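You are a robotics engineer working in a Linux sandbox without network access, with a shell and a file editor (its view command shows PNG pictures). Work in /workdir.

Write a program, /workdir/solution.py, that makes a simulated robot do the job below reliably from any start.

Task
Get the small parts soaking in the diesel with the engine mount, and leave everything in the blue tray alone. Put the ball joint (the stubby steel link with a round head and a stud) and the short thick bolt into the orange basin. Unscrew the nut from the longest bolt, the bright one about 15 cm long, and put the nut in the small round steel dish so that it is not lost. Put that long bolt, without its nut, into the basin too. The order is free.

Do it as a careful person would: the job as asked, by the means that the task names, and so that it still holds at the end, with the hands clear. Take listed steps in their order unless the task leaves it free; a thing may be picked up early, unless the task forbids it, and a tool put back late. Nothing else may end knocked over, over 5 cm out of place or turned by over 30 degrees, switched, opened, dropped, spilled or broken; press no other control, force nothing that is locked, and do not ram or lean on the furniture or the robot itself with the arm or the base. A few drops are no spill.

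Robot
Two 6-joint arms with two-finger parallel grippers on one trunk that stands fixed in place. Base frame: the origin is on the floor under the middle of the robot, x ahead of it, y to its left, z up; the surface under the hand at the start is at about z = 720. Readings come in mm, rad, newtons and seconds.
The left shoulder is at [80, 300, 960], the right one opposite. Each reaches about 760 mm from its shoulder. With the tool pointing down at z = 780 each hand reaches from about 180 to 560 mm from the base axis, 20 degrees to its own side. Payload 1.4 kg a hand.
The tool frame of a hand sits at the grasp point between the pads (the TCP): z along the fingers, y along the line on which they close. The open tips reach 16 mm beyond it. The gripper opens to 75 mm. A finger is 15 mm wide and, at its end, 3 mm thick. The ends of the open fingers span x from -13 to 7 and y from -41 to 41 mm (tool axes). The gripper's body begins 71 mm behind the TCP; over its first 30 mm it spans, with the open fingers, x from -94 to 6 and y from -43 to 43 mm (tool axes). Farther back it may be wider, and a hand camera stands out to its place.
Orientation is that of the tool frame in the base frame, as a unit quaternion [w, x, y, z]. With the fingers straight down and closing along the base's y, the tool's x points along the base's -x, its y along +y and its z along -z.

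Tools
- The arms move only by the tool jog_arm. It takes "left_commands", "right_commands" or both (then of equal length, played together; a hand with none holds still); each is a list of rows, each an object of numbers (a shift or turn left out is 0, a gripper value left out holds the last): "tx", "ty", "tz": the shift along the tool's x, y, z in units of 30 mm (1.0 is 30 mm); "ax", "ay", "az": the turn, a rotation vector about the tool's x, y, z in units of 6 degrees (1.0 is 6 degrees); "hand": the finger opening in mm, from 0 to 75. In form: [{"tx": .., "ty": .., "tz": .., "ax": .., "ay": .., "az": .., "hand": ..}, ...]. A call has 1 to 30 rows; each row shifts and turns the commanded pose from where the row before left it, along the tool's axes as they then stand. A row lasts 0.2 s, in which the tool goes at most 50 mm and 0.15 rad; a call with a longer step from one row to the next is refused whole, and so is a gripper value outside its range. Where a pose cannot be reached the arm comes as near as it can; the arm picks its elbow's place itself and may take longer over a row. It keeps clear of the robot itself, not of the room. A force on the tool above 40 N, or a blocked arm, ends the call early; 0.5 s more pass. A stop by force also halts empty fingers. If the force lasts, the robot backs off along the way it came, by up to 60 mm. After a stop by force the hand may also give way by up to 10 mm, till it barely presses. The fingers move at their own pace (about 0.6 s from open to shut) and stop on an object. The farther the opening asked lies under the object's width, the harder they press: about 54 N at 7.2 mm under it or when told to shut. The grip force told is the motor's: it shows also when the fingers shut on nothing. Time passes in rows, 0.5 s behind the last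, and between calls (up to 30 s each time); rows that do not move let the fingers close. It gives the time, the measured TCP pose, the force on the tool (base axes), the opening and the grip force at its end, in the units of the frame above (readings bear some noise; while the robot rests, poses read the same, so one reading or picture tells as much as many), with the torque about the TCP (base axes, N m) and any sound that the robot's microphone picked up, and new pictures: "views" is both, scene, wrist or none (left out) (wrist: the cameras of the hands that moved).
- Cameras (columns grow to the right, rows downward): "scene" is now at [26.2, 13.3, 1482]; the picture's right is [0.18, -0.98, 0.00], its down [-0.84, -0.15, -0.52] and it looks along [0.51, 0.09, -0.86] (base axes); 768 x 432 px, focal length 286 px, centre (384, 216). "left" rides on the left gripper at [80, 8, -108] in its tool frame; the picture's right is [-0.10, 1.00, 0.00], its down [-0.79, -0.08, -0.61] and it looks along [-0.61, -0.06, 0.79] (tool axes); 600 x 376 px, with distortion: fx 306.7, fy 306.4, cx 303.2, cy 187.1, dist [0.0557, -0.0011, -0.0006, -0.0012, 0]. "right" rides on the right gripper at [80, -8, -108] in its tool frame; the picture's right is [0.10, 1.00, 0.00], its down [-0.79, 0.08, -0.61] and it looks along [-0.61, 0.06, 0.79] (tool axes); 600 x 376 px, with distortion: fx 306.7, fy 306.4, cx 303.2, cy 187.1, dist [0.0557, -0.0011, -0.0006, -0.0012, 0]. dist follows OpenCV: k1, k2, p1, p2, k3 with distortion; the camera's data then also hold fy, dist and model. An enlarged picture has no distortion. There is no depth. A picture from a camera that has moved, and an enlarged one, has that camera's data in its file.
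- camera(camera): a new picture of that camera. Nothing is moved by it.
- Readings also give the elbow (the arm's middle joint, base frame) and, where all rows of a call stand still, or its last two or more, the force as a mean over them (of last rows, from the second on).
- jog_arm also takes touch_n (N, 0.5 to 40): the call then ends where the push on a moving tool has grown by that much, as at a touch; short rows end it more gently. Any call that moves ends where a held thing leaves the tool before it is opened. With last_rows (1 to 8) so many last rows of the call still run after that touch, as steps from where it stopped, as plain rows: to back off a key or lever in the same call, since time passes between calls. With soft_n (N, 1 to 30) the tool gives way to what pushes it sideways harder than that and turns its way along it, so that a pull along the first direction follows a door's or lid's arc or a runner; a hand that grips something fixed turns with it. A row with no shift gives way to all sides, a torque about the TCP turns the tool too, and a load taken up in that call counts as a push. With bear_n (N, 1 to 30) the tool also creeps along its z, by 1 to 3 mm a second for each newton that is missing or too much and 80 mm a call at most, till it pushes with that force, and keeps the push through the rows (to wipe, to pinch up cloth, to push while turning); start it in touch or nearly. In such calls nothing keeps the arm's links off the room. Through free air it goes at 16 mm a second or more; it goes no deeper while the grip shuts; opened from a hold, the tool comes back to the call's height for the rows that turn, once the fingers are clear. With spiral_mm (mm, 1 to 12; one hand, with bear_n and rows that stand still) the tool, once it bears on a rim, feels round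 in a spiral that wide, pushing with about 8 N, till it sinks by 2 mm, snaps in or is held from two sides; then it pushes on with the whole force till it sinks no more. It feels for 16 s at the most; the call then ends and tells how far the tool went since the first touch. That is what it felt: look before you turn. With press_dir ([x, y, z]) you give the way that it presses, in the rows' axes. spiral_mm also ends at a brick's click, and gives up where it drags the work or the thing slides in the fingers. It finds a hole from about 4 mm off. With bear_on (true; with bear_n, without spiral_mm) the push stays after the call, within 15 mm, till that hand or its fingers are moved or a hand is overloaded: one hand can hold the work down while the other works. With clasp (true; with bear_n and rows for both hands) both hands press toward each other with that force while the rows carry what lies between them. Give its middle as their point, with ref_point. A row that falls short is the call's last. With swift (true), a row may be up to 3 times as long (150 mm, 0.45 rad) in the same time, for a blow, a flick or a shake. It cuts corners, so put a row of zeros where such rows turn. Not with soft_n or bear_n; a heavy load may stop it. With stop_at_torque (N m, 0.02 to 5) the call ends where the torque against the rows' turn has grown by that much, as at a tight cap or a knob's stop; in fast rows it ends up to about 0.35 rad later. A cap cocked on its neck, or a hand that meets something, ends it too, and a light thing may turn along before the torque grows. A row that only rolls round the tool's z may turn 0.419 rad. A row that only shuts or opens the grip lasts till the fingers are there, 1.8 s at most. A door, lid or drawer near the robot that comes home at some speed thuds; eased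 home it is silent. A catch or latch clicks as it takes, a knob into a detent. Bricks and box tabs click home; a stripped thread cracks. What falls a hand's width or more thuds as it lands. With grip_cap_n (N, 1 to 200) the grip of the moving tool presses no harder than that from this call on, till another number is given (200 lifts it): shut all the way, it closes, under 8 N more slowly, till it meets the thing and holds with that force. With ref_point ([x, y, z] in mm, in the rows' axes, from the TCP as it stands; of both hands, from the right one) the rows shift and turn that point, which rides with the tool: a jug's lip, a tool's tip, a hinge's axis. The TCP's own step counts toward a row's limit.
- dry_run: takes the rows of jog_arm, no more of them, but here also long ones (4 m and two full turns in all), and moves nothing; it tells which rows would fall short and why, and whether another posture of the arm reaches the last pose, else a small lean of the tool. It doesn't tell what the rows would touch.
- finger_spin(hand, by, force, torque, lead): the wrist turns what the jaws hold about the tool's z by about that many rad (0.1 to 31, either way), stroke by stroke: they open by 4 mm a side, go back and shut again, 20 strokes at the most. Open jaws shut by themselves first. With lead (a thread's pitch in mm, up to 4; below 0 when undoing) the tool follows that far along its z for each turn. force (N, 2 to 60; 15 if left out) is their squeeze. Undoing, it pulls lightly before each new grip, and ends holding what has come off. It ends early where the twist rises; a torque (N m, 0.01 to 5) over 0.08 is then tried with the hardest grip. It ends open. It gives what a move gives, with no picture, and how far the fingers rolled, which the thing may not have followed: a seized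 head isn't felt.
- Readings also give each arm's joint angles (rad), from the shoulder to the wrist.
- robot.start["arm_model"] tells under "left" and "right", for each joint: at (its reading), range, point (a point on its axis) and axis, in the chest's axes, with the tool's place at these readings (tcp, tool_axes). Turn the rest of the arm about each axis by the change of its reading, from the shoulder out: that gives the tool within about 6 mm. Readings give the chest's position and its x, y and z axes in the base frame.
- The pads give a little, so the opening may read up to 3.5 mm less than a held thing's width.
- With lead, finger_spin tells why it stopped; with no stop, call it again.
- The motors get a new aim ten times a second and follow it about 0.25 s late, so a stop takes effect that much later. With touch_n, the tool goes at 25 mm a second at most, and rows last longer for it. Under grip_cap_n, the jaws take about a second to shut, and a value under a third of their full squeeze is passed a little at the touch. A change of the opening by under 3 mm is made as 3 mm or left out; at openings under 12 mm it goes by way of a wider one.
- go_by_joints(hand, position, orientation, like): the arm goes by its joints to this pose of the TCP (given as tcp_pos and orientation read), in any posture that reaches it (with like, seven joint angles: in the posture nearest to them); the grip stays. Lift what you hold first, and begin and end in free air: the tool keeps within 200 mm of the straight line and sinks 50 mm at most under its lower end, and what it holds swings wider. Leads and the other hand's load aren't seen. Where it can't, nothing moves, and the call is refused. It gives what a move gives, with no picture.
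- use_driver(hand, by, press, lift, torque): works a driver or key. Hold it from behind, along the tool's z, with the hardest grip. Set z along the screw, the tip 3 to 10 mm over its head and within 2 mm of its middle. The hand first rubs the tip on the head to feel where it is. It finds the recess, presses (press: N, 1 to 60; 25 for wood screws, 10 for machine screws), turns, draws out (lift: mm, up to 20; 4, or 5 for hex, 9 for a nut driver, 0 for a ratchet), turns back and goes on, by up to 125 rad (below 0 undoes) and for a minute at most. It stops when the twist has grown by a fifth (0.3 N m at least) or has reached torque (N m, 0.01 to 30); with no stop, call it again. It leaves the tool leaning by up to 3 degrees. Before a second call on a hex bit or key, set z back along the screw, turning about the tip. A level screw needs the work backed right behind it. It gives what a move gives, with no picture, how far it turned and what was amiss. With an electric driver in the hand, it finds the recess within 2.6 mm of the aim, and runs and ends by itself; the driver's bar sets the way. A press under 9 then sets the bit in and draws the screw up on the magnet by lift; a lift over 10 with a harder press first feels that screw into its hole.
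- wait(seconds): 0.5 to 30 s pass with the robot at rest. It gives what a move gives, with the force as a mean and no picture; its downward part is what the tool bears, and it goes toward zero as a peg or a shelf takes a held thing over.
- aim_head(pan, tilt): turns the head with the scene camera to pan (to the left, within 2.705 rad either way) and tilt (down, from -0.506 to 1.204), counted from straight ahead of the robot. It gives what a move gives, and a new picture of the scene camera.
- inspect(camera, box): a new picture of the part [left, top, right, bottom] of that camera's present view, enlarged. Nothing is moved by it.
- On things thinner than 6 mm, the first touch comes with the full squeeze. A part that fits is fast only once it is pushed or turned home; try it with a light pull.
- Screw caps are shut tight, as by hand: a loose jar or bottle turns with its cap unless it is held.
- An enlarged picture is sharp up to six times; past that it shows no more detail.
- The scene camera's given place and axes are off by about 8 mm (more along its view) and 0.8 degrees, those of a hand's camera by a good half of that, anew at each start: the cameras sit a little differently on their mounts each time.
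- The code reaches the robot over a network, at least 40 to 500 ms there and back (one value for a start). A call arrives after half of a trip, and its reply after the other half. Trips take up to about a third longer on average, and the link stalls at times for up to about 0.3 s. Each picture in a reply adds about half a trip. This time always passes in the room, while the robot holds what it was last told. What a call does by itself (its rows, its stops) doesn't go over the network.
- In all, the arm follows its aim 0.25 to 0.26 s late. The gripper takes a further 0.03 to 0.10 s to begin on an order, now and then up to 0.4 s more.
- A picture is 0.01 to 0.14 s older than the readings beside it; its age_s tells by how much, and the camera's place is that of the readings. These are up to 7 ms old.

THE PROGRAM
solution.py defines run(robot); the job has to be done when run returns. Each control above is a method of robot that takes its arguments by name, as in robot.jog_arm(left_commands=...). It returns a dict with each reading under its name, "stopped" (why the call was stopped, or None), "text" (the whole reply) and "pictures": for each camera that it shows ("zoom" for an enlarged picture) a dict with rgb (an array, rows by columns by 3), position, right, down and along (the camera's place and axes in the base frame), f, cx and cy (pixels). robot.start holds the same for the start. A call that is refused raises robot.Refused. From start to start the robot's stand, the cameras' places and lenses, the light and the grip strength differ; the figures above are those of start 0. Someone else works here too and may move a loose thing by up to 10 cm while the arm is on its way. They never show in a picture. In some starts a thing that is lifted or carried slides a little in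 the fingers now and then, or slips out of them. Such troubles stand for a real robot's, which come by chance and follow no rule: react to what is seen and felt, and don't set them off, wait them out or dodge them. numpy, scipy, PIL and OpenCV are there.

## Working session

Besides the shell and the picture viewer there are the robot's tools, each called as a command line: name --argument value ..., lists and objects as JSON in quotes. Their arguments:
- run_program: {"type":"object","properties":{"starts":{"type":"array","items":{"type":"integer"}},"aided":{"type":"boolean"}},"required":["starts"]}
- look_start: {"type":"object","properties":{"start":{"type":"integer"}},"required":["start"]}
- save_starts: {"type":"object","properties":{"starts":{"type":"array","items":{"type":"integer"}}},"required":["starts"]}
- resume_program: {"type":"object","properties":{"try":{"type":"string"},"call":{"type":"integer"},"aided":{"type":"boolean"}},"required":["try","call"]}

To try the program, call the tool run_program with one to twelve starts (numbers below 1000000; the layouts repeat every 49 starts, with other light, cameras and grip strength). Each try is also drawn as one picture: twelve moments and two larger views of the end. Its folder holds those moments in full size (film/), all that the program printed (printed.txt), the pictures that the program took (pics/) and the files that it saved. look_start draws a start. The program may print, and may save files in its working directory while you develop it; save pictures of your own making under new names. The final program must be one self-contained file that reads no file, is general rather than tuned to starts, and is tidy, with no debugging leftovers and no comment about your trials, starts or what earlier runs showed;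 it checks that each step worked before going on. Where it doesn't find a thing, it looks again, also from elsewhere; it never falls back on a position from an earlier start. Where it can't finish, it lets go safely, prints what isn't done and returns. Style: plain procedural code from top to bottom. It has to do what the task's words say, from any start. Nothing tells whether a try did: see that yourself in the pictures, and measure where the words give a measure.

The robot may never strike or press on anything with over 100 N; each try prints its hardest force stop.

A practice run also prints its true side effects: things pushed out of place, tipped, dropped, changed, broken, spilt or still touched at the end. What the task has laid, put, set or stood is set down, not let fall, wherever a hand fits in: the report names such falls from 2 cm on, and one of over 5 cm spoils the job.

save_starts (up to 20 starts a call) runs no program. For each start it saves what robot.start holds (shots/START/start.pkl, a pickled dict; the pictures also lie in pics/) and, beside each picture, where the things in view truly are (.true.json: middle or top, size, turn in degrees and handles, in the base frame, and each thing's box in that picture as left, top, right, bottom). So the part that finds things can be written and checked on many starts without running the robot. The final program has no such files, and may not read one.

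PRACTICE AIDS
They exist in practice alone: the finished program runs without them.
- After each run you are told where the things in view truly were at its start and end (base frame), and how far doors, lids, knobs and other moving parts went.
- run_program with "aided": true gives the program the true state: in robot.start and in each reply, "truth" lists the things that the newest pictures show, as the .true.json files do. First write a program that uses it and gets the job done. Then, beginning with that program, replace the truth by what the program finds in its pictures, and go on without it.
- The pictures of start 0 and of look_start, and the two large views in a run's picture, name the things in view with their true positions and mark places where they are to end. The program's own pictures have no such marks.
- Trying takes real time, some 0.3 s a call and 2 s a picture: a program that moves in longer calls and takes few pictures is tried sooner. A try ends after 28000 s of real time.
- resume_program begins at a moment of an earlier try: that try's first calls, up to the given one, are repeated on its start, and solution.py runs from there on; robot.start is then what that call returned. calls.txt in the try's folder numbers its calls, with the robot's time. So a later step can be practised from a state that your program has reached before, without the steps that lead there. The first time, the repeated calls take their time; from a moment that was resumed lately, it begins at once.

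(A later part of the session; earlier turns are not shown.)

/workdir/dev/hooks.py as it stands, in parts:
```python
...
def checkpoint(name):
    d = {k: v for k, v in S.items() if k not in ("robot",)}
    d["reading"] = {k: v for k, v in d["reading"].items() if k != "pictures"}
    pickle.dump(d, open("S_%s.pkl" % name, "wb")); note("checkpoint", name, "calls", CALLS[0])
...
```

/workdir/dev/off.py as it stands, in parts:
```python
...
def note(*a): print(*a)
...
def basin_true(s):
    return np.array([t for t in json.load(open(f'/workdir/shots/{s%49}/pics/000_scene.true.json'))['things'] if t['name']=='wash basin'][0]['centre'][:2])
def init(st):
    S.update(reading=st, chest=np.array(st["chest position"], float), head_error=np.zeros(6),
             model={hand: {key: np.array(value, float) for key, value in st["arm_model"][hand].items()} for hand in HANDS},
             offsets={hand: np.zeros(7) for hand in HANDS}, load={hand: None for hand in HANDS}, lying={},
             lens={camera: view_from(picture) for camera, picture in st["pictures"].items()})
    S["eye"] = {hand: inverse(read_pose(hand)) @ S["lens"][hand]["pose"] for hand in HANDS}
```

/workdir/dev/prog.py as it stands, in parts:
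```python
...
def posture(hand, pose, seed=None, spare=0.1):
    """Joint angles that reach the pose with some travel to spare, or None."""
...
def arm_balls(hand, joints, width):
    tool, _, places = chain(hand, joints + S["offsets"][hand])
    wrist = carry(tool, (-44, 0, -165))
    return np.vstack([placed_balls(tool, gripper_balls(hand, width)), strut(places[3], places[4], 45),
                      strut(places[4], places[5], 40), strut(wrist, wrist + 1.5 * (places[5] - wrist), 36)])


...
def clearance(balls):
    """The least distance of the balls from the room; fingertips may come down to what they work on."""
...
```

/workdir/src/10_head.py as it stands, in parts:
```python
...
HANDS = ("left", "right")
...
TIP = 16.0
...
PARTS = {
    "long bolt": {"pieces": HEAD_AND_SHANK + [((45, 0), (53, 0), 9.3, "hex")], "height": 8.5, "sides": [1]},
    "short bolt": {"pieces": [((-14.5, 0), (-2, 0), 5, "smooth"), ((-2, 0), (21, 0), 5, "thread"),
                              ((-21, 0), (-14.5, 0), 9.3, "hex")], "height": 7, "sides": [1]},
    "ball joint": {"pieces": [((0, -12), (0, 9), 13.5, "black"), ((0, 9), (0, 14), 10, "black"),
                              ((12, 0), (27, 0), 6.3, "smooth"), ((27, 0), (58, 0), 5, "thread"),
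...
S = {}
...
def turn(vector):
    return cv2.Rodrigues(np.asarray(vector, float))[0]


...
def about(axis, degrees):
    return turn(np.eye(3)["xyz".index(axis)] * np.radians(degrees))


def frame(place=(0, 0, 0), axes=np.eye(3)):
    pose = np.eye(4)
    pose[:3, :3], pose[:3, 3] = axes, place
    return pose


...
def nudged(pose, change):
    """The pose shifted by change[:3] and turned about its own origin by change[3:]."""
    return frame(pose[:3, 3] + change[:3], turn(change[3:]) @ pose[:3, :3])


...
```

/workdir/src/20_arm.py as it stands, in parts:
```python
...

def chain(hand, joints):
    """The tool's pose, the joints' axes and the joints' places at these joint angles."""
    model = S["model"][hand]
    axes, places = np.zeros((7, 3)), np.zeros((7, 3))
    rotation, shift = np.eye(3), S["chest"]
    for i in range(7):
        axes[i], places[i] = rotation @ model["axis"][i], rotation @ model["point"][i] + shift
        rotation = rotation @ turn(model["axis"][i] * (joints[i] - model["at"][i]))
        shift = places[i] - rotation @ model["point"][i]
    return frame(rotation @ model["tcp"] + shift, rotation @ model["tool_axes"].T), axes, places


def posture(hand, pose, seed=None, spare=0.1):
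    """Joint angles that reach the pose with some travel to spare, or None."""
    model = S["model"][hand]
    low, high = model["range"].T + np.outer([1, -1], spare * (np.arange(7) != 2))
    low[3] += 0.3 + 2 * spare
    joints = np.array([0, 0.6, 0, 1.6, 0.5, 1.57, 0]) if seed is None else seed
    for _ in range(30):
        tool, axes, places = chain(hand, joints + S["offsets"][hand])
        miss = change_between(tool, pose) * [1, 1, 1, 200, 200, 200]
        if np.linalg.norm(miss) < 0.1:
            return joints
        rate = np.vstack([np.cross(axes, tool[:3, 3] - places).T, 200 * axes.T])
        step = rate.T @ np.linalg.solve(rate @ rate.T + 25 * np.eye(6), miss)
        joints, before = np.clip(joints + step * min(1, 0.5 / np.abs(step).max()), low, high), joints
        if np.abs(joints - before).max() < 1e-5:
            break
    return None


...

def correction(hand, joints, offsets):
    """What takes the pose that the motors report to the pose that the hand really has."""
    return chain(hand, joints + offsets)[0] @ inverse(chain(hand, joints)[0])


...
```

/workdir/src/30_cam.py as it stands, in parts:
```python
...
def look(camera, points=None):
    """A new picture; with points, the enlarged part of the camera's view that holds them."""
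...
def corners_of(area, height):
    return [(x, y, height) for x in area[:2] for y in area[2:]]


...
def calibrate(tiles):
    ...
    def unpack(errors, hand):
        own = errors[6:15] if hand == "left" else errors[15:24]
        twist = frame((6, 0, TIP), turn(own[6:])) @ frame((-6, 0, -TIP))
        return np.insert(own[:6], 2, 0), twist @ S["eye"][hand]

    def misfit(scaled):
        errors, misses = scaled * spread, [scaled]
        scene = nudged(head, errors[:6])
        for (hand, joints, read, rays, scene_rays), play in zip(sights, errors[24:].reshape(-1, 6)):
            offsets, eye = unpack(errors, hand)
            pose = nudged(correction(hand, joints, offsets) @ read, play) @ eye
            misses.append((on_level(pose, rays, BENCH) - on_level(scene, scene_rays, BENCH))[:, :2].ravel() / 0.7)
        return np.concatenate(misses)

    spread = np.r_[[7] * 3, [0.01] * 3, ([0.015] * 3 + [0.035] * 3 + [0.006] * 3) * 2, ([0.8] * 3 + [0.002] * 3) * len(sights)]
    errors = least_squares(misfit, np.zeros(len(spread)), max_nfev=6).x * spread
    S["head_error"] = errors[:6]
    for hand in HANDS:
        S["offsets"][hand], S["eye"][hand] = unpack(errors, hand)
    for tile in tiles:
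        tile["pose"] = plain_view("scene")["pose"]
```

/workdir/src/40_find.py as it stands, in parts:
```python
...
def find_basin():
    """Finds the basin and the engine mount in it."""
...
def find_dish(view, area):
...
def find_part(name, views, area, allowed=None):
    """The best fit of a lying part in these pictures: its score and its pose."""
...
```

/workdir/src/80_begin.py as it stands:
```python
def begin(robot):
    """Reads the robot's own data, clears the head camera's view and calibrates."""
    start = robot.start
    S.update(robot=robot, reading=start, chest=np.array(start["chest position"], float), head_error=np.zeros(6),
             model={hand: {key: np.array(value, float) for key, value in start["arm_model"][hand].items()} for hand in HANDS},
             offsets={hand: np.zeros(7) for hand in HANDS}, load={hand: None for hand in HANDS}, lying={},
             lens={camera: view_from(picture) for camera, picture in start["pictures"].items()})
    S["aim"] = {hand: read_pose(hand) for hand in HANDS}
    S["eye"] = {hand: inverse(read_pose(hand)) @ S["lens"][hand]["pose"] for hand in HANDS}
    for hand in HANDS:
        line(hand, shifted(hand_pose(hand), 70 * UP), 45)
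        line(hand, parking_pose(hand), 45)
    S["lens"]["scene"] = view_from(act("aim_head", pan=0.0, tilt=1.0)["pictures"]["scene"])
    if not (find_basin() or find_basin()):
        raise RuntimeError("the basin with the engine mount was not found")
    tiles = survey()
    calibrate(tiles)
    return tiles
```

```bash
cd /workdir; cat dev/build.sh dev/hooks.py dev/off.py dev/t1.py
```

```text
#!/bin/bash
# build.sh trial.py : development build
cd /workdir
cat src/*.py | sed 's/^def run(robot)/def real_run(robot)/' > dev/prog.py
cat dev/hooks.py >> dev/prog.py
cat dev/prog.py $1 > solution.py
python3 -m py_compile solution.py


# ======== development hooks
import pickle, time
np.set_printoptions(precision=2, suppress=True, linewidth=170)
LOG = []
def note(*a):
    print("[%.0f]" % S["reading"]["clock"], *[round(float(x), 2) if isinstance(x, (float, np.floating)) else (tuple(round(float(y), 2) for y in x) if isinstance(x, tuple) else x) for x in a])
_look = look
def look(camera, points=None):
    v = _look(camera, points)
    import sys
    LOG.append(dict(v, tag=sys._getframe(1).f_code.co_name, clock=S["reading"]["clock"], hands={h: hand_pose(h) for h in HANDS}, widths={h: opening(h) for h in HANDS}))
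    return v
def checkpoint(name):
    d = {k: v for k, v in S.items() if k not in ("robot",)}
    d["reading"] = {k: v for k, v in d["reading"].items() if k != "pictures"}
    pickle.dump(d, open("S_%s.pkl" % name, "wb")); note("checkpoint", name, "calls", CALLS[0])
CALLS = [0]
def count_calls(robot):
    class P:
        def __getattr__(s, k):
            a = getattr(robot, k)
            if not callable(a) or k == "Refused": return a
            def f(**kw):
                CALLS[0] += 1
                r = a(**kw)
                if r.get("truth"): TRUTH.update({t["name"]: t for t in r["truth"]})
                if r.get("stopped"): print("   STOPPED", k, r["stopped"])
                if "sound" in r.get("text", "") or "heard" in r.get("text", ""): print("   SOUND", [l for l in r["text"].split("\n") if "sound" in l or "heard" in l])
                return r
            return f
    return P()
TRUTH = {}
def restore(robot, path):
    S.update(pickle.load(open(path, "rb"))); S["robot"] = robot
def dump():
    for l in LOG:
        l["rgb"] = cv2.imencode(".jpg", l["rgb"], [1, 97])[1]; l["free"] = cv2.imencode(".png", l["free"])[1]
    pickle.dump(LOG, open("log.pkl", "wb"))
def run(robot):
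    t = time.time(); c = time.process_time()
    try: trial(count_calls(robot))
    finally:
        dump(); print("real", round(time.time() - t), "cpu", round(time.process_time() - c))
import sys; sys.path.insert(0,'/workdir/dev')
import prog
from prog import *
import json,glob
def note(*a): print(*a)
prog.note=note
def save(im,f='/tmp/m.png'): cv2.imwrite(f,cv2.cvtColor(im,cv2.COLOR_RGB2BGR) if im.ndim==3 else im)
def rundir(n,s=None): return sorted(glob.glob(f'/workdir/runs/{n:03d}_start{"*" if s is None else s}'))[0]
def loadlog(d):
    L=pickle.load(open(d+'/log.pkl','rb'))
    for l in L:
        l['rgb']=cv2.imdecode(l['rgb'],1); l['free']=cv2.imdecode(l['free'],0)
    return L
def gam(im,g=0.7): return (255*(im/255.)**g).astype(np.uint8)
def grid(ims,cols,scale=1,f='/tmp/m.png'):
    from mont import mont
    mont([cv2.cvtColor(i,cv2.COLOR_RGB2BGR) for i in ims],cols,f,scale)
def label(l,i):
    im=gam(l['rgb'],0.8).copy(); cv2.putText(im,f"{i} {l['tag']} {l['clock']:.0f}",(5,15),0,0.5,(255,255,0),1); return im
def basin_true(s):
    return np.array([t for t in json.load(open(f'/workdir/shots/{s%49}/pics/000_scene.true.json'))['things'] if t['name']=='wash basin'][0]['centre'][:2])
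def init(st):
    S.update(reading=st, chest=np.array(st["chest position"], float), head_error=np.zeros(6),
             model={hand: {key: np.array(value, float) for key, value in st["arm_model"][hand].items()} for hand in HANDS},
             offsets={hand: np.zeros(7) for hand in HANDS}, load={hand: None for hand in HANDS}, lying={},
             lens={camera: view_from(picture) for camera, picture in st["pictures"].items()})
    S["eye"] = {hand: inverse(read_pose(hand)) @ S["lens"][hand]["pose"] for hand in HANDS}
def trial(robot):
    tiles=begin(robot)
    note('head',S['head_error'][:3],np.degrees(S['head_error'][3:]))
    for h in HANDS: note(h,np.degrees(S['offsets'][h]),S['eye'][h][:3,3])
    find_basin()
    find_dish(look('scene',corners_of([450,900,0,500],760)),np.array([450,900,0,500]))
    for n in PARTS:
        s,p=find_part(n,tiles,np.array([280,660,-500,460]),on_open_bench)
        S['lying'][n]=(p,np.vstack([np.linspace([*a,0],[*b,0],8) for a,b,_,_ in PARTS[n]['pieces']]))
    checkpoint('cal')
```

View /workdir/start0/pics/000_scene.png

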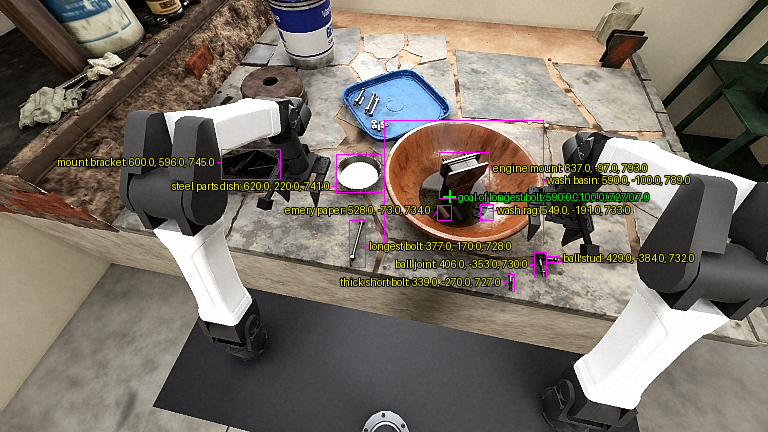

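```bash
cd /workdir; cat runs/008_start3/printed.txt; cat dev/a7.py dev/a6.py; ls runs/008_start3 runs/008_start3/film; cat shots/3/pics/000_scene.true.json | head -c 2500
```

```text
[10] basin [669 -41] 0.75 0.83 mount (0.11, 33.0, 671.0, -55.0)
[95] head [21.1  -4.62  3.86] [-0.22 -0.73 -1.61]
[95] left [ 0.92 -1.14  0.    0.73 -4.94 -0.   -0.64] [  78.46    9.53 -106.51]
[95] right [-0.47 -0.16  0.   -0.36 -1.22  1.94  4.47] [  87.6    -7.23 -109.62]
[95] basin [713 -64] 0.75 0.66 mount (0.15, 30.0, 713.0, -83.0)
[95] dish [738 258] 0.67
[95] long bolt score 0.77 at [521.  213.  728.5] yaw -1.5 side 1
[95] short bolt score 0.7 at [ 451. -227.  727.] yaw 174.5 side 1
[95] ball joint score 0.48 at [ 538. -313.  731.] yaw 177.5 side 1
[95] checkpoint cal calls 48
real 171 cpu 41
from off import *
D=pickle.load(open('/tmp/D.pkl','rb'))
S['chest']=np.array([0,0,960.])
for (s,h),(m,rows) in D.items():
    S['model']={h:m}
    for name,sp in (('joints',[0,0,1]),('+base',[20,0,1]),('+tool',[0,20,1]),('both',[20,20,1])):
        spread=np.r_[[0.05]*6,[sp[0]]*3,[sp[1]]*3,[0.007]*3]
        def res(z):
            x=z*spread; o=[]
            for q,rd,T in rows:
                P=shifted(correction(h,q,np.insert(x[:6],2,0))@rd@frame(x[9:12],turn(x[12:15])),x[6:9])
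                o.append(change_between(P,T)/[.7,.7,.7,.003,.003,.003])
            return np.r_[np.ravel(o),z]
        f=least_squares(res,np.zeros(15)); x=f.x*spread; r=f.fun[:-15].reshape(-1,6)
        print(s,h[0],len(rows),name,'cost',round(f.cost),'dq',np.degrees(x[:6]),'b',x[6:9].round(1),'t',x[9:12].round(1),'res',(r.std(0)*[.7,.7,.7,.17,.17,.17]).round(1))
from off import *
tiles,pat=pickle.load(open('dev/truemap.pkl','rb'))
class R:
    def inspect(s,camera,box): return {'pictures':{'zoom':cur[0]}}
    def camera(s,camera): return {'pictures':{camera:cur[0]}}
def reg(v,pat):
    m=match_bench(v,pat)
    if m is None or len(m[0])<25: return None
    f=least_squares(lambda d:np.r_[(on_level(nudged(v['pose'],d),m[0],BENCH)-m[1]).ravel(),d/POSE_SCALE/100],np.zeros(6),x_scale=POSE_SCALE)
    return shifted(nudged(v['pose'],f.x),[-0.6,-2.8,-1.0])
D={}
for s in (5,11):
    st=pickle.load(open(f'shots/{s}/start.pkl','rb')); init(st); S['robot']=R()
    L=pickle.load(open(f'runs/006_start{s}/log.pkl','rb'))
    for h in HANDS:
        S['reading']=st; cur=[st['pictures'][h]]
        eye=shifted(S['eye'][h],-fingertip_shift(h)); rows=[]
        for r,p in [(st,cur[0])]+[(l['r'],l['pic']) for l in L if l['cam']==h]:
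            S['reading']=r; cur=[p]; T=reg(look(h),pat)
            if T is None: continue
            rows.append((joints_of(h),view_from(p)['pose']@inverse(S['eye'][h]),T@inverse(eye)))
        D[s,h]=(S['model'][h],rows)
pickle.dump(D,open('/tmp/D.pkl','wb'))
runs/008_start3:
S_cal.pkl
calls.txt
film
film.png
log.pkl
pics
printed.txt
solution.py

runs/008_start3/film:
00_0s.png
01_6s.png
02_10s.png
03_17s.png
04_28s.png
05_46s.png
06_52s.png
07_68s.png
08_76s.png
09_86s.png
10_98s.png
11_100s.png
{"time_s": 0.0, "things": [{"name": "ball joint", "centre": [506.0, -303.0, 730.0], "size": [28.0, 71.0, 24.0], "yaw": -90.0, "tilt": 5, "foot_top_z": [715.0, 745.0], "box": [457, 273, 471, 296]}, {"name": "wash basin", "centre": [690.0, -50.0, 789.0], "size": [445.0, 445.0, 138.0], "yaw": -90.0, "tilt": 0, "foot_top_z": [720.0, 858.0], "box": [301, 174, 447, 282]}, {"name": "thick short bolt", "centre": [439.0, -220.0, 727.0], "size": [20.0, 17.0, 42.0], "yaw": -90.0, "tilt": 96, "foot_top_z": [716.0, 738.0], "box": [437, 300, 445, 316]}, {"name": "longest bolt", "centre": [477.0, 220.0, 728.0], "size": [20.0, 17.0, 146.0], "yaw": -90.0, "tilt": 90, "foot_top_z": [720.0, 737.0], "box": [280, 286, 292, 336]}, {"name": "bolt nut", "centre": [428.0, 220.0, 728.0], "size": [20.0, 17.0, 8.0], "yaw": -90.0, "tilt": 90, "foot_top_z": [720.0, 737.0]}, {"name": "ball stud", "centre": [529.0, -334.0, 732.0], "moves": "turns", "axis": [-0.09, 0.0, 1.0], "pivot": [529.0, -300.0, 732.0], "now": -0.0, "shut_open": [0.0, 22.0]}, {"name": "wash rag", "centre": [649.0, -141.0, 733.0], "corners": [[682.0, -170.0, 740.0], [679.0, -111.0, 724.0], [618.0, -110.0, 729.0], [620.0, -169.0, 750.0]], "top_z": 750.0, "own_corners": [[620.0, -169.0, 750.0], [682.0, -170.0, 740.0], [679.0, -111.0, 724.0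], [618.0, -110.0, 729.0]], "lies_open": 0.96, "box": [402, 241, 414, 258]}, {"name": "steel parts dish", "centre": [720.0, 270.0, 741.0], "size": [150.0, 146.0, 42.0], "yaw": -90.0, "tilt": 0, "foot_top_z": [720.0, 762.0], "box": [254, 222, 301, 259]}, {"name": "emery paper", "centre": [628.0, -23.0, 734.0], "corners": [[659.0, -20.0, 724.0], [633.0, 7.0, 724.0], [595.0, -26.0, 730.0], [620.0, -52.0, 724.0]], "top_z": 741.0, "own_corners": [[620.0, -52.0, 724.0], [659.0, -20.0, 724.0], [633.0, 7.0, 724.0], [595.0, -26.0, 730.0]], "lies_open": 0.83, "box": [361, 252, 376, 266]}, {"name": "engine mount", "centre": [737.0, -47.0, 793.0], "size": [128.0, 138.0, 84.0], "yaw": 120.0, "tilt": 90, "foot_top_z": [724.0, 862.0], "box": [354, 197, 396, 245]}]}
```

```bash
cd /workdir; python3 - <<'E'
import re
p='src/20_arm.py'; s=open(p).read()
s=s.replace('''def chain(hand, joints):
    """The tool's pose, the joints' axes and the joints' places at these joint angles."""
    model = S["model"][hand]
    axes, places = np.zeros((7, 3)), np.zeros((7, 3))
    rotation, shift = np.eye(3), S["chest"]
    for i in range(7):
        axes[i], places[i] = rotation @ model["axis"][i], rotation @ model["point"][i] + shift
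        rotation = rotation @ turn(model["axis"][i] * (joints[i] - model["at"][i]))
''','''def chain(hand, joints, errors=np.zeros(10)):
    """The tool's pose, the joints' axes and the joints' places, given the errors of the joints and of the shoulder."""
    model = S["model"][hand]
    axes, places = np.zeros((7, 3)), np.zeros((7, 3))
    rotation, shift = np.eye(3), S["chest"] + errors[7:]
    for i in range(7):
        axes[i], places[i] = rotation @ model["axis"][i], rotation @ model["point"][i] + shift
        rotation = rotation @ turn(model["axis"][i] * (joints[i] + errors[i] - model["at"][i]))
''')
s=s.replace('chain(hand, joints + S["offsets"][hand])','chain(hand, joints, S["errors"][hand])')
s=s.replace('''def correction(hand, joints, offsets):''','''def correction(hand, joints, errors):''').replace('chain(hand, joints + offsets)[0]','chain(hand, joints, errors)[0]').replace('S["offsets"]','S["errors"]')
open(p,'w').write(s)
p='src/30_cam.py'; s=open(p).read()
s=s.replace('''        own = errors[6:15] if hand == "left" else errors[15:24]
        twist = frame((6, 0, TIP), turn(own[6:])) @ frame((-6, 0, -TIP))
        return np.insert(own[:6], 2, 0), twist @ S["eye"][hand]
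''','''        own, at = errors[6:18] if hand == "left" else errors[18:30], S["model"][hand]["at"]
        arm = np.insert(own[:9], 2, 0)
        arm[7:] += chain(hand, at)[0][:3, 3] - chain(hand, at + arm[:7])[0][:3, 3]
        return arm, frame((6, 0, TIP), turn(own[9:])) @ frame((-6, 0, -TIP)) @ S["eye"][hand]
''')
s=s.replace('errors[24:].reshape','errors[30:].reshape').replace('''            offsets, eye = unpack(errors, hand)
            pose = nudged(correction(hand, joints, offsets)''','''            arm, eye = unpack(errors, hand)
            pose = nudged(correction(hand, joints, arm)''')
s=s.replace('([0.015] * 3 + [0.035] * 3 + [0.006] * 3) * 2','([0.008] * 3 + [0.035] * 3 + [1] * 3 + [0.006] * 3) * 2').replace('S["offsets"]','S["errors"]')
open(p,'w').write(s)
p='src/80_begin.py'; s=open(p).read()
s=s.replace('offsets={hand: np.zeros(7) for hand in HANDS}','errors={hand: np.zeros(10) for hand in HANDS}')
open(p,'w').write(s)
p='dev/off.py'; s=open(p).read()
s=s.replace('offsets={hand: np.zeros(7) for hand in HANDS}','errors={hand: np.zeros(10) for hand in HANDS}')
open(p,'w').write(s)
E
grep -n offsets src/*.py; python3 - <<'E'
import pickle
st=pickle.load(open('/workdir/shots/3/start.pkl','rb'))
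m=st['arm_model']['left']
for k,v in m.items(): print(k,v)
print(st['left_joint angles'])
E
cat > dev/t1.py <<'E'
def trial(robot):
    tiles=begin(robot)
    note('head',S['head_error'][:3],np.degrees(S['head_error'][3:]))
    for h in HANDS: note(h,np.degrees(S['errors'][h][:7]),S['errors'][h][7:],S['eye'][h][:3,3])
    find_basin()
    find_dish(look('scene',corners_of([450,900,0,500],760)),np.array([450,900,0,500]))
    for n in PARTS:
        s,p=find_part(n,tiles,np.array([280,660,-500,460]),on_open_bench)
        S['lying'][n]=(p,np.vstack([np.linspace([*a,0],[*b,0],8) for a,b,_,_ in PARTS[n]['pieces']]))
    S['tiles']=tiles
    checkpoint('cal')
E
dev/build.sh dev/t1.py
```

```text
at [-0.00419, 0.46024, 0.0, 1.61373, 1.06779, 1.57743, -0.00541]
range [[-2.58309, 3.01942], [-1.53589, 2.05949], [0.0, 0.0], [0.03491, 3.05433], [-1.53589, 1.53589], [0.03491, 3.10669], [-2.05949, 2.05949]]
point [[60.0, 300.0, -40.9], [80.0, 300.1, 0.0], [80.0, 300.1, 0.0], [197.2, 300.6, 236.5], [440.8, 301.6, 171.0], [480.3, 301.8, 97.0], [440.8, 301.9, 61.7]]
axis [[0.0, 0.0, -1.0], [-0.0043, 1.0, 0.0], [0.0, 0.0, 0.0], [-0.0043, 1.0, 0.0], [-0.0043, 1.0, 0.0], [1.0, 0.0043, 0.0], [0.0, -0.0066, 1.0]]
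slides [False, False, False, False, False, False, False]
tcp [396.8, 302.8, -69.3]
tool_axes [[-1.0, 0.0012, 0.0], [0.0012, 1.0, 0.0066], [0.0, 0.0066, -1.0]]
[-0.003, 0.461, 0.0, 1.614, 1.068, 1.578, -0.005]
```

run_program --starts '[3,0,1]' --aided true

```text
start 3: the program ran to its end; ended at 103 s after 48 calls; force stops 0; side effects: none; picture: runs/009_start3/film.png
truly, at the start (base frame, mm): ball joint middle [506.0, -303.0, 730.0], turned -90.0 degrees; wash basin middle [690.0, -50.0, 789.0], turned -90.0 degrees; thick short bolt middle [439.0, -220.0, 727.0], turned -90.0 degrees; longest bolt middle [477.0, 220.0, 728.0], turned -90.0 degrees; bolt nut middle [428.0, 220.0, 728.0], turned -90.0 degrees; ball stud middle [529.0, -334.0, 732.0], turned to -0.0 degrees (shut 0.0, open 22.0); wash rag middle [649.0, -141.0, 733.0], its own corners [[620.0, -169.0, 750.0], [682.0, -170.0, 740.0], [679.0, -111.0, 724.0], [618.0, -110.0, 729.0]], 96% lying open; steel parts dish middle [720.0, 270.0, 741.0], turned -90.0 degrees; emery paper middle [628.0, -23.0, 734.0], its own corners [[620.0, -52.0, 724.0], [659.0, -20.0, 724.0], [633.0, 7.0, 724.0], [595.0, -26.0, 730.0]], 83% lying open; engine mount middle [737.0, -47.0, 793.0], turned 120.0 degrees
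truly, at the end (base frame, mm): ball joint middle [506.0, -303.0, 730.0], turned -90.0 degrees; wash basin middle [690.0, -50.0, 789.0], turned -90.0 degrees; thick short bolt middle [439.0, -220.0, 727.0], turned -90.0 degrees; longest bolt middle [477.0, 220.0, 728.0], turned -90.0 degrees; ball stud middle [529.0, -334.0, 732.0], turned to -0.0 degrees (shut 0.0, open 22.0)
truly, parts that move: ball stud turns from 0 (shut) to 22 (open) degrees: -0 at the start, -0 to -0 on the way, -0 at the end
[10] basin [673 -31] 0.75 0.87 mount (0.11, 33.0, 671.0, -55.0)
[96] head [ 8.46 -5.32  2.47] [-0.25 -0.75 -0.61]
[96] left [ 0.11 -0.43  0.   -0.11 -4.79  0.01 -0.48] [-21.36  -0.06   0.63] [  78.45    9.61 -106.42]
[96] right [ 0.53 -0.35  0.   -0.   -1.43  2.04  4.5 ] [-6.79 -0.3  -0.19] [  87.59   -7.52 -109.57]
[96] basin [701 -54] 0.75 0.66 mount (0.14, 30.0, 700.0, -71.0)
[96] dish [720 269] 0.67
[96] long bolt score 0.77 at [504.  219.  728.5] yaw 0.0 side 1
[96] short bolt score 0.71 at [ 442. -221.  727.] yaw 176.0 side 1
[96] ball joint score 0.49 at [ 531. -305.  731.] yaw 177.5 side 1
[96] checkpoint cal calls 48
real 218 cpu 49

start 0: the program ran to its end; ended at 99 s after 52 calls; force stops 0; side effects: none; picture: runs/009_start0/film.png
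truly, at the start (base frame, mm): ball joint middle [406.0, -353.0, 730.0], turned -90.0 degrees; wash basin middle [590.0, -100.0, 789.0], turned -90.0 degrees; thick short bolt middle [339.0, -270.0, 727.0], turned -90.0 degrees; longest bolt middle [377.0, 170.0, 728.0], turned -90.0 degrees; ball stud middle [429.0, -384.0, 732.0], turned to -0.0 degrees (shut 0.0, open 22.0); wash rag middle [549.0, -191.0, 733.0], its own corners [[520.0, -219.0, 750.0], [582.0, -220.0, 740.0], [579.0, -161.0, 724.0], [518.0, -160.0, 729.0]], 96% lying open; steel parts dish middle [620.0, 220.0, 741.0], turned -90.0 degrees; emery paper middle [528.0, -73.0, 734.0], its own corners [[520.0, -102.0, 724.0], [559.0, -70.0, 724.0], [533.0, -43.0, 724.0], [495.0, -76.0, 730.0]], 83% lying open; engine mount middle [637.0, -97.0, 793.0], turned 120.0 degrees; stud nut middle [630.0, -60.0, 832.0], turned 120.0 degrees; mount bracket middle [600.0, 596.0, 745.0], turned -90.0 degrees
truly, at the end (base frame, mm): ball joint middle [406.0, -353.0, 730.0], turned -90.0 degrees; wash basin middle [590.0, -100.0, 789.0], turned -90.0 degrees; thick short bolt middle [339.0, -270.0, 727.0], turned -90.0 degrees; longest bolt middle [377.0, 170.0, 728.0], turned -90.0 degrees; ball stud middle [429.0, -384.0, 732.0], turned to -0.0 degrees (shut 0.0, open 22.0); mount bracket middle [600.0, 596.0, 745.0], turned -90.0 degrees
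truly, parts that move: ball stud turns from 0 (shut) to 22 (open) degrees: -0 at the start, -0 to -0 on the way, -0 at the end
[9] basin [ 581 -113] 0.85 0.85 mount (0.13, 33.0, 531.0, -129.0)
[91] head [ 0.94 -2.46  4.9 ] [ 0.65 -0.33  0.57]
[91] left [-0.17 -0.14  0.    0.25 -4.39 -1.27 -1.53] [-17.03   1.04   3.46] [  81.1     6.02 -110.84]
[91] right [ 0.14 -0.06  0.    0.57  0.13  0.32 -0.27] [3.25 0.68 2.25] [  73.03   -8.69 -102.92]
[91] basin [ 597 -103] 0.84 0.74 mount (0.14, 33.0, 600.0, -122.0)
[91] dish [619 219] 0.72
[91] long bolt score 0.8 at [402.  170.  728.5] yaw 0.0 side 1
[91] short bolt score 0.69 at [ 340. -270.  727.] yaw 176.0 side 1
[91] ball joint score 0.5 at [ 429. -354.  731.] yaw 179.0 side 1
[91] checkpoint cal calls 52
real 219 cpu 50

start 1: the program ran to its end; ended at 92 s after 48 calls; force stops 0; side effects: none; picture: runs/009_start1/film.png
truly, at the start (base frame, mm): ball joint middle [456.0, -253.0, 730.0], turned -90.0 degrees; wash basin middle [640.0, 0.0, 789.0], turned -90.0 degrees; thick short bolt middle [389.0, -170.0, 727.0], turned -90.0 degrees; longest bolt middle [427.0, 270.0, 728.0], turned -90.0 degrees; bolt nut middle [378.0, 270.0, 728.0], turned -90.0 degrees; ball stud middle [479.0, -284.0, 732.0], turned to -0.0 degrees (shut 0.0, open 22.0); steel parts dish middle [670.0, 320.0, 741.0], turned -90.0 degrees; wash rag middle [599.0, -91.0, 733.0], its own corners [[570.0, -119.0, 750.0], [632.0, -120.0, 740.0], [629.0, -61.0, 724.0], [568.0, -60.0, 729.0]], 96% lying open; emery paper middle [578.0, 27.0, 734.0], its own corners [[570.0, -2.0, 724.0], [609.0, 30.0, 724.0], [583.0, 57.0, 724.0], [545.0, 24.0, 730.0]], 83% lying open; engine mount middle [687.0, 3.0, 793.0],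 turned 120.0 degrees
truly, at the end (base frame, mm): ball joint middle [456.0, -253.0, 730.0], turned -90.0 degrees; wash basin middle [640.0, 0.0, 789.0], turned -90.0 degrees; thick short bolt middle [389.0, -170.0, 727.0], turned -90.0 degrees; longest bolt middle [427.0, 270.0, 728.0], turned -90.0 degrees; bolt nut middle [378.0, 270.0, 728.0], turned -90.0 degrees; ball stud middle [479.0, -284.0, 732.0], turned to -0.0 degrees (shut 0.0, open 22.0); mount bracket middle [650.0, 696.0, 745.0], turned -90.0 degrees
truly, parts that move: ball stud turns from 0 (shut) to 22 (open) degrees: -0 at the start, -0 to -0 on the way, -0 at the end
[9] basin [623   4] 0.79 0.98 mount (0.12, 30.0, 604.0, 25.0)
[86] head [6.47 0.47 6.83] [ 0.03 -0.29 -0.45]
[86] left [-0.21 -0.34  0.   -0.04 -3.83 -1.76 -2.16] [-17.     1.71   1.11] [  83.58    4.29 -109.86]
[86] right [-0.26 -0.3   0.   -0.   -2.03 -1.19  0.22] [-8.88 -1.7   0.58] [  75.43   -3.65 -104.78]
[86] basin [648  -2] 0.79 0.69 mount (0.15, 30.0, 621.0, 26.0)
[86] dish [669 319] 0.69
[86] long bolt score 0.74 at [453.  270.  728.5] yaw 0.0 side 1
[86] short bolt score 0.74 at [ 391. -170.  727.] yaw 176.0 side 1
[86] ball joint score 0.49 at [ 480. -254.  731.] yaw 177.5 side 1
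[86] checkpoint cal calls 48
real 210 cpu 50
```

```bash
cd /workdir; cat > dev/p1.py <<'E'
from off import *
import time
def setup(s):
    st=pickle.load(open(f'/workdir/shots/{s}/start.pkl','rb')); init(st)
    b=basin_true(s); S['basin']=b; S['dish']=b+[30,320]; S['mount']=frame((b[0]+10,b[1]-20,720),about('z',30))
    return b
def apart(a,b): return (np.linalg.norm(a[:,None,:3]-b[:,:3],axis=2)-a[:,3:]-b[:,3]).min()
if __name__=='__main__':
  for s in range(6):
    b=setup(s)
    # handover
    res=[]
    for dx,dy in ((-190,250),(-170,270),(-200,200),(-150,300)):
      for z in (790,820,850,880):
        for yaw in (125,135,145,155):
          for el in (0,15,30):
            B=frame((b[0]+dx,b[1]+dy,z),about('z',yaw))
            L=B@frame((-42,0,10),np.diag([1,-1,-1]))
            R=B@frame((0,0,0),about('x',-el))@frame((0,5,0),np.array([[-1,0,0],[0,0,-1],[0,-1,0]]).T)
            qL,qR=posture('left',L),posture('right',R)
            if qL is None or qR is None: continue
            a,c=arm_balls('left',qL,10),arm_balls('right',qR,30)
            res.append((round(min(clearance(a),clearance(c))),round(apart(a,c)),dx,dy,z,yaw,el,qR.round(2)))
    res.sort(key=lambda r:-min(r[0],40)+0.1*r[4])
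    print(s,b,len(res))
    for r in res[:4]: print('   ',r)
E
python3 dev/p1.py
```

```text
0 [ 590. -100.] 29
    (39, 30, -190, 250, 880, 125, 0, array([ 1.15,  0.98,  0.  ,  1.94, -1.35,  2.11, -1.57]))
    (33, 30, -150, 300, 880, 125, 0, array([ 1.12,  1.11,  0.  ,  1.6 , -1.14,  2.08, -1.57]))
    (32, 30, -170, 270, 880, 125, 0, array([ 1.13,  1.03,  0.  ,  1.8 , -1.26,  2.09, -1.57]))
    (26, 30, -190, 250, 850, 125, 0, array([ 1.15,  1.09,  0.  ,  1.9 , -1.41,  2.11, -1.57]))
1 [640.   0.] 76
    (39, 30, -190, 250, 880, 125, 0, array([ 1.14,  1.25,  0.  ,  1.26, -0.94,  2.1 , -1.57]))
    (34, 30, -200, 200, 880, 125, 0, array([ 1.12,  1.11,  0.  ,  1.6 , -1.14,  2.08, -1.57]))
    (32, 30, -170, 270, 880, 125, 0, array([ 1.12,  1.35,  0.  ,  1.03, -0.81,  2.08, -1.57]))
    (28, 30, -190, 250, 850, 125, 15, array([ 1.13,  1.6 ,  0.  ,  0.94, -1.27,  2.07, -1.72]))
2 [590. -50.] 59
    (39, 29, -190, 250, 880, 125, 0, array([ 1.19,  1.07,  0.  ,  1.69, -1.2 ,  2.15, -1.57]))
    (34, 30, -200, 200, 880, 125, 0, array([ 1.17,  0.98,  0.  ,  1.96, -1.37,  2.13, -1.57]))
    (33, 30, -150, 300, 880, 125, 0, array([ 1.16,  1.24,  0.  ,  1.29, -0.96,  2.12, -1.57]))
    (32, 30, -170, 270, 880, 125, 0, array([ 1.17,  1.13,  0.  ,  1.54, -1.1 ,  2.13, -1.57]))
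3 [690. -50.] 2
    (-15, 29, -190, 250, 790, 125, 0, array([ 1.01,  1.48,  0.  ,  1.22, -1.12,  1.97, -1.57]))
    (-30, 30, -190, 250, 790, 125, 15, array([ 1.01,  1.76,  0.  ,  0.87, -1.34,  1.95, -1.68]))
4 [ 640. -100.] 19
    (39, 29, -190, 250, 880, 125, 0, array([ 1.05,  1.02,  0.  ,  1.82, -1.28,  2.01, -1.57]))
    (26, 30, -190, 250, 850, 125, 0, array([ 1.05,  1.12,  0.  ,  1.78, -1.33,  2.01, -1.57]))
    (18, 30, -150, 300, 820, 125, 0, array([ 1.03,  1.36,  0.  ,  1.34, -1.13,  1.99, -1.57]))
    (18, 30, -170, 270, 850, 125, 0, array([ 1.03,  1.18,  0.  ,  1.63, -1.23,  1.99, -1.57]))
5 [640. -50.] 59
    (39, 30, -190, 250, 880, 125, 0, array([ 1.1 ,  1.12,  0.  ,  1.57, -1.12,  2.06, -1.57]))
    (34, 30, -200, 200, 880, 125, 0, array([ 1.06,  1.02,  0.  ,  1.85, -1.29,  2.02, -1.57]))
    (32, 30, -170, 270, 880, 125, 0, array([ 1.08,  1.19,  0.  ,  1.4 , -1.02,  2.04, -1.57]))
    (26, 30, -190, 250, 850, 125, 0, array([ 1.1 ,  1.21,  0.  ,  1.53, -1.17,  2.06, -1.57]))
```

```bash
cd /workdir; cat > /tmp/x.py <<'E'
import sys; sys.path.insert(0,'/workdir/dev')
from p1 import *
b=setup(3)
for yaw in (125,145):
    B=frame((500,200,880),about('z',yaw))
    L=B@frame((-42,0,10),np.diag([1,-1,-1]))
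    R=B@frame((0,5,0),np.array([[-1,0,0],[0,0,-1],[0,-1,0]]).T)
    print(posture('left',L),posture('right',R),posture('right',R,np.array([1,1.2,0,1.3,-1,1.57,-1.5])))
    print(chain('right',np.array([1,1.2,0,1.3,-1,1.57,-1.5]))[0], R)
E
python3 /tmp/x.py
```

```text
None [ 1.01  1.19  0.    1.41 -1.03  1.97 -1.57] [ 1.01  1.19  0.    1.41 -1.03  1.97 -1.57]
[[  0.84  -0.02   0.54 475.32]
 [ -0.53   0.1    0.84 265.98]
 [ -0.07  -1.     0.07 909.26]
 [  0.     0.     0.     1.  ]] [[  0.57   0.     0.82 495.9 ]
 [ -0.82   0.     0.57 197.13]
 [  0.    -1.     0.   880.  ]
 [  0.     0.     0.     1.  ]]
None [ 0.9   1.12  0.    1.57 -1.12  1.51 -1.57] [ 0.9   1.12  0.    1.57 -1.12  1.51 -1.57]
[[  0.84  -0.02   0.54 475.32]
 [ -0.53   0.1    0.84 265.98]
 [ -0.07  -1.     0.07 909.26]
 [  0.     0.     0.     1.  ]] [[  0.82   0.     0.57 497.13]
 [ -0.57   0.     0.82 195.9 ]
 [  0.    -1.     0.   880.  ]
 [  0.     0.     0.     1.  ]]
```

```bash
cd /workdir; cat > dev/p2.py <<'E'
from p1 import *
import itertools
for s in range(6):
    b=setup(s); t=time.time()
    res=[]
    for (dx,dy),z,yaw,el,lean in itertools.product(((-190,250),(-200,300),(-200,200),(-170,230)),(820,850,880),(135,150),(0,15),(0,15,-15)):
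            B=frame((b[0]+dx,b[1]+dy,z),about('z',yaw))
            L=B@frame((-42,0,0),about('x',lean))@frame((0,0,10),np.diag([1,-1,-1]))
            R=B@frame((0,0,0),about('x',-el))@frame((0,5,0),np.array([[-1,0,0],[0,0,-1],[0,-1,0]]).T)
            qL,qR=posture('left',L),posture('right',R)
            if qL is None or qR is None: continue
            a,c=arm_balls('left',qL,10),arm_balls('right',qR,30)
            res.append((round(min(clearance(a),clearance(c))),round(apart(a,c)),dx,dy,z,yaw,el,lean,qL.round(2),qR.round(2)))
    res.sort(key=lambda r:-min(r[0],25)+0.05*r[4])
    print(s,b,len(res),time.time()-t)
    for r in res[:2]: print('   ',*r)
    res=[]
    for (dx,dy),z,yaw,tilt,el in itertools.product(((-190,250),(-200,300),(-200,200),(-170,230)),(820,850,880),(135,150),(0,15,30,45),(0,15)):
            B=frame((b[0]+dx,b[1]+dy,z),about('z',yaw)@about('x',-el)@about('y',tilt-90))
            R=B@frame((0,5,0),np.array([[-1,0,0],[0,0,-1],[0,-1,0]]).T)
            qR=posture('right',R)
            if qR is None: continue
            c=arm_balls('right',qR,10); ok=[]
            for roll in (-90,-45,0,45,90):
                L=B@frame((57,0,0),about('y',-90)@about('z',180+roll))
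                qL=posture('left',L)
                if qL is None: break
                a=arm_balls('left',qL,25); ok.append((round(apart(a,c)),round(clearance(a)),round(qL[6],1),round(qL[4],1)))
            else: res.append((round(clearance(c)),dx,dy,z,yaw,tilt,el,qR.round(2),ok))
    res.sort(key=lambda r:-min(r[0],25,*[min(o[:2]) for o in r[-1]])+0.05*r[3]+0.05*r[5])
    print('  spin',len(res))
    for r in res[:3]: print('   ',*r[:-1],np.array(r[-1]).T.tolist())
E
python3 dev/p2.py
```

```text
0 [ 590. -100.] 18 0.8980395793914795
    33 29 -200 300 820 135 0 0 [ 0.39  0.69  0.    1.5   0.95  1.57 -0.4 ] [ 1.16  1.22  0.    1.73 -1.38  1.95 -1.57]
    36 30 -200 300 820 135 0 15 [ 0.29  0.81  0.    1.31  1.14  1.34 -0.51] [ 1.16  1.22  0.    1.73 -1.38  1.95 -1.57]
  spin 40
    0 -200 300 820 135 0 0 [ 1.07  1.05  0.    1.88 -1.36  1.85  0.  ] [[14.0, 7.0, 5.0, -4.0, -3.0], [126.0, 106.0, 95.0, 96.0, 121.0], [1.0, 0.3, -0.4, -1.2, -1.9], [1.0, 1.0, 1.0, 1.0, 0.9]]
    0 -200 300 820 150 0 0 [ 0.96  1.04  0.    1.9  -1.38  1.49  0.  ] [[14.0, 7.0, 5.0, -4.0, -3.0], [128.0, 116.0, 94.0, 94.0, 111.0], [1.2, 0.5, -0.2, -0.9, -1.7], [1.0, 1.0, 1.0, 1.0, 1.0]]
    5 -200 300 820 150 15 0 [ 0.99  1.05  0.    1.91 -1.38  1.51 -0.26] [[14.0, 7.0, 5.0, -4.0, -3.0], [145.0, 136.0, 123.0, 123.0, 132.0], [1.2, 0.5, -0.2, -0.9, -1.7], [0.6, 0.7, 0.7, 0.6, 0.6]]
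1 [640.   0.] 92 0.7301716804504395
    33 30 -200 300 820 135 0 0 [ 0.14  0.78  0.    1.35  1.02  1.57 -0.65] [ 1.15  1.52  0.    0.94 -0.89  1.94 -1.57]
    36 30 -200 300 820 135 0 15 [ 0.06  0.98  0.    1.01  1.33  1.38 -0.74] [ 1.15  1.52  0.    0.94 -0.89  1.94 -1.57]
  spin 51
    0 -190 250 820 150 0 0 [ 0.92  1.2   0.    1.47 -1.1   1.45  0.  ] [[14.0, 7.0, 5.0, -4.0, -3.0], [84.0, 74.0, 65.0, 65.0, 74.0], [1.1, 0.4, -0.4, -1.1, -1.9], [1.1, 1.1, 1.1, 1.1, 1.0]]
    0 -200 200 820 150 0 0 [ 0.87  1.1   0.    1.74 -1.27  1.4   0.  ] [[14.0, 7.0, 5.0, -4.0, -3.0], [57.0, 48.0, 46.0, 45.0, 52.0], [1.2, 0.5, -0.2, -1.0, -1.7], [1.1, 1.1, 1.1, 1.1, 1.0]]
    0 -170 230 820 150 0 0 [ 0.87  1.19  0.    1.49 -1.11  1.39  0.  ] [[14.0, 7.0, 5.0, -4.0, -3.0], [61.0, 52.0, 47.0, 47.0, 52.0], [1.1, 0.4, -0.3, -1.0, -1.8], [1.1, 1.2, 1.2, 1.1, 1.1]]
2 [590. -50.] 50 0.6535279750823975
    33 29 -200 300 820 135 0 0 [ 0.28  0.63  0.    1.6   0.91  1.57 -0.51] [ 1.2   1.31  0.    1.46 -1.2   1.99 -1.57]
    36 30 -200 300 820 135 0 15 [ 0.18  0.77  0.    1.39  1.13  1.36 -0.62] [ 1.2   1.31  0.    1.46 -1.2   1.99 -1.57]
  spin 53
    0 -190 250 820 135 0 0 [ 1.05  1.06  0.    1.86 -1.34  1.83  0.  ] [[14.0, 7.0, 5.0, -4.0, -3.0], [83.0, 69.0, 66.0, 65.0, 80.0], [1.0, 0.3, -0.4, -1.2, -2.0], [1.0, 1.0, 1.0, 1.0, 0.9]]
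    0 -190 250 820 150 0 0 [ 0.94  1.05  0.    1.87 -1.36  1.47  0.  ] [[14.0, 7.0, 5.0, -4.0, -3.0], [84.0, 74.0, 65.0, 65.0, 74.0], [1.2, 0.5, -0.2, -0.9, -1.7], [1.0, 1.0, 1.1, 1.0, 1.0]]
    0 -200 300 820 150 0 0 [ 1.02  1.12  0.    1.68 -1.23  1.55 -0.  ] [[14.0, 7.0, 5.0, -4.0, -3.0], [128.0, 116.0, 94.0, 94.0, 111.0], [1.1, 0.4, -0.3, -1.0, -1.8], [1.0, 1.0, 1.0, 1.0, 0.9]]
3 [690. -50.] 23 1.180023431777954
    33 30 -200 300 820 135 0 0 [ 0.22  1.07  0.    0.81  1.26  1.57 -0.56] [ 1.03  1.44  0.    1.14 -1.01  1.81 -1.57]
    25 29 -200 300 820 135 0 -15 [ 0.3   0.9   0.    1.16  0.96  1.8  -0.5 ] [ 1.03  1.44  0.    1.14 -1.01  1.81 -1.57]
  spin 54
    0 -190 250 820 150 0 0 [ 0.78  1.19  0.    1.5  -1.12  1.31 -0.  ] [[14.0, 7.0, 5.0, -4.0, -3.0], [84.0, 74.0, 65.0, 65.0, 74.0], [1.2, 0.4, -0.3, -1.0, -1.8], [1.2, 1.4, 1.4, 1.3, 1.2]]
    0 -200 300 820 150 0 0 [ 0.86  1.27  0.    1.3  -1.    1.39 -0.  ] [[14.0, 7.0, 5.0, -4.0, -3.0], [128.0, 116.0, 94.0, 94.0, 111.0], [1.1, 0.3, -0.4, -1.1, -1.9], [1.2, 1.3, 1.3, 1.2, 1.1]]
    0 -200 200 820 135 0 0 [ 0.82  1.08  0.    1.78 -1.3   1.6  -0.  ] [[14.0, 7.0, 5.0, -4.0, -3.0], [57.0, 45.0, 49.0, 45.0, 57.0], [1.0, 0.3, -0.4, -1.1, -1.9], [1.3, 1.4, 1.4, 1.3, 1.2]]
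4 [ 640. -100.] 19 0.9131889343261719
    33 29 -200 300 820 135 0 0 [ 0.35  0.88  0.    1.16  1.1   1.57 -0.44] [ 1.06  1.26  0.    1.61 -1.3   1.85 -1.57]
    36 30 -200 300 820 135 0 15 [ 0.27  1.05  0.    0.87  1.35  1.34 -0.53] [ 1.06  1.26  0.    1.61 -1.3   1.85 -1.57]
  spin 60
    0 -190 250 820 135 0 0 [ 0.89  1.04  0.    1.92 -1.39  1.67  0.  ] [[14.0, 7.0, 5.0, -4.0, -3.0], [83.0, 69.0, 66.0, 65.0, 80.0], [1.1, 0.3, -0.4, -1.1, -1.9], [1.2, 1.2, 1.2, 1.1, 1.1]]
    0 -190 250 820 150 0 0 [ 0.78  1.04  0.    1.9  -1.38  1.3   0.  ] [[14.0, 7.0, 5.0, -4.0, -3.0], [84.0, 74.0, 65.0, 65.0, 74.0], [1.3, 0.6, -0.1, -0.9, -1.6], [1.1, 1.2, 1.2, 1.2, 1.1]]
    0 -200 300 820 150 0 0 [ 0.87  1.1   0.    1.75 -1.27  1.4   0.  ] [[14.0, 7.0, 5.0, -4.0, -3.0], [128.0, 116.0, 94.0, 94.0, 111.0], [1.2, 0.5, -0.2, -1.0, -1.7], [1.1, 1.1, 1.1, 1.1, 1.0]]
5 [640. -50.] 53 0.7648496627807617
    33 30 -200 300 820 135 0 0 [ 0.25  0.82  0.    1.28  1.05  1.57 -0.54] [ 1.11  1.36  0.    1.33 -1.12  1.9  -1.57]
    36 30 -200 300 820 135 0 15 [ 0.16  1.    0.    0.97  1.33  1.36 -0.64] [ 1.11  1.36  0.    1.33 -1.12  1.9  -1.57]
  spin 61
    0 -190 250 820 150 0 0 [ 0.86  1.11  0.    1.71 -1.25  1.38 -0.  ] [[14.0, 7.0, 5.0, -4.0, -3.0], [84.0, 74.0, 65.0, 65.0, 74.0], [1.2, 0.5, -0.2, -1.0, -1.7], [1.1, 1.2, 1.2, 1.1, 1.0]]
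    0 -200 300 820 150 0 0 [ 0.94  1.19  0.    1.51 -1.13  1.46 -0.  ] [[14.0, 7.0, 5.0, -4.0, -3.0], [128.0, 116.0, 94.0, 94.0, 111.0], [1.1, 0.4, -0.4, -1.1, -1.9], [1.1, 1.1, 1.1, 1.1, 1.0]]
    0 -200 200 820 135 0 0 [ 0.9   1.03  0.    1.95 -1.41  1.69  0.  ] [[14.0, 7.0, 5.0, -4.0, -3.0], [57.0, 45.0, 49.0, 45.0, 57.0], [1.1, 0.3, -0.4, -1.1, -1.9], [1.1, 1.2, 1.2, 1.1, 1.0]]
```

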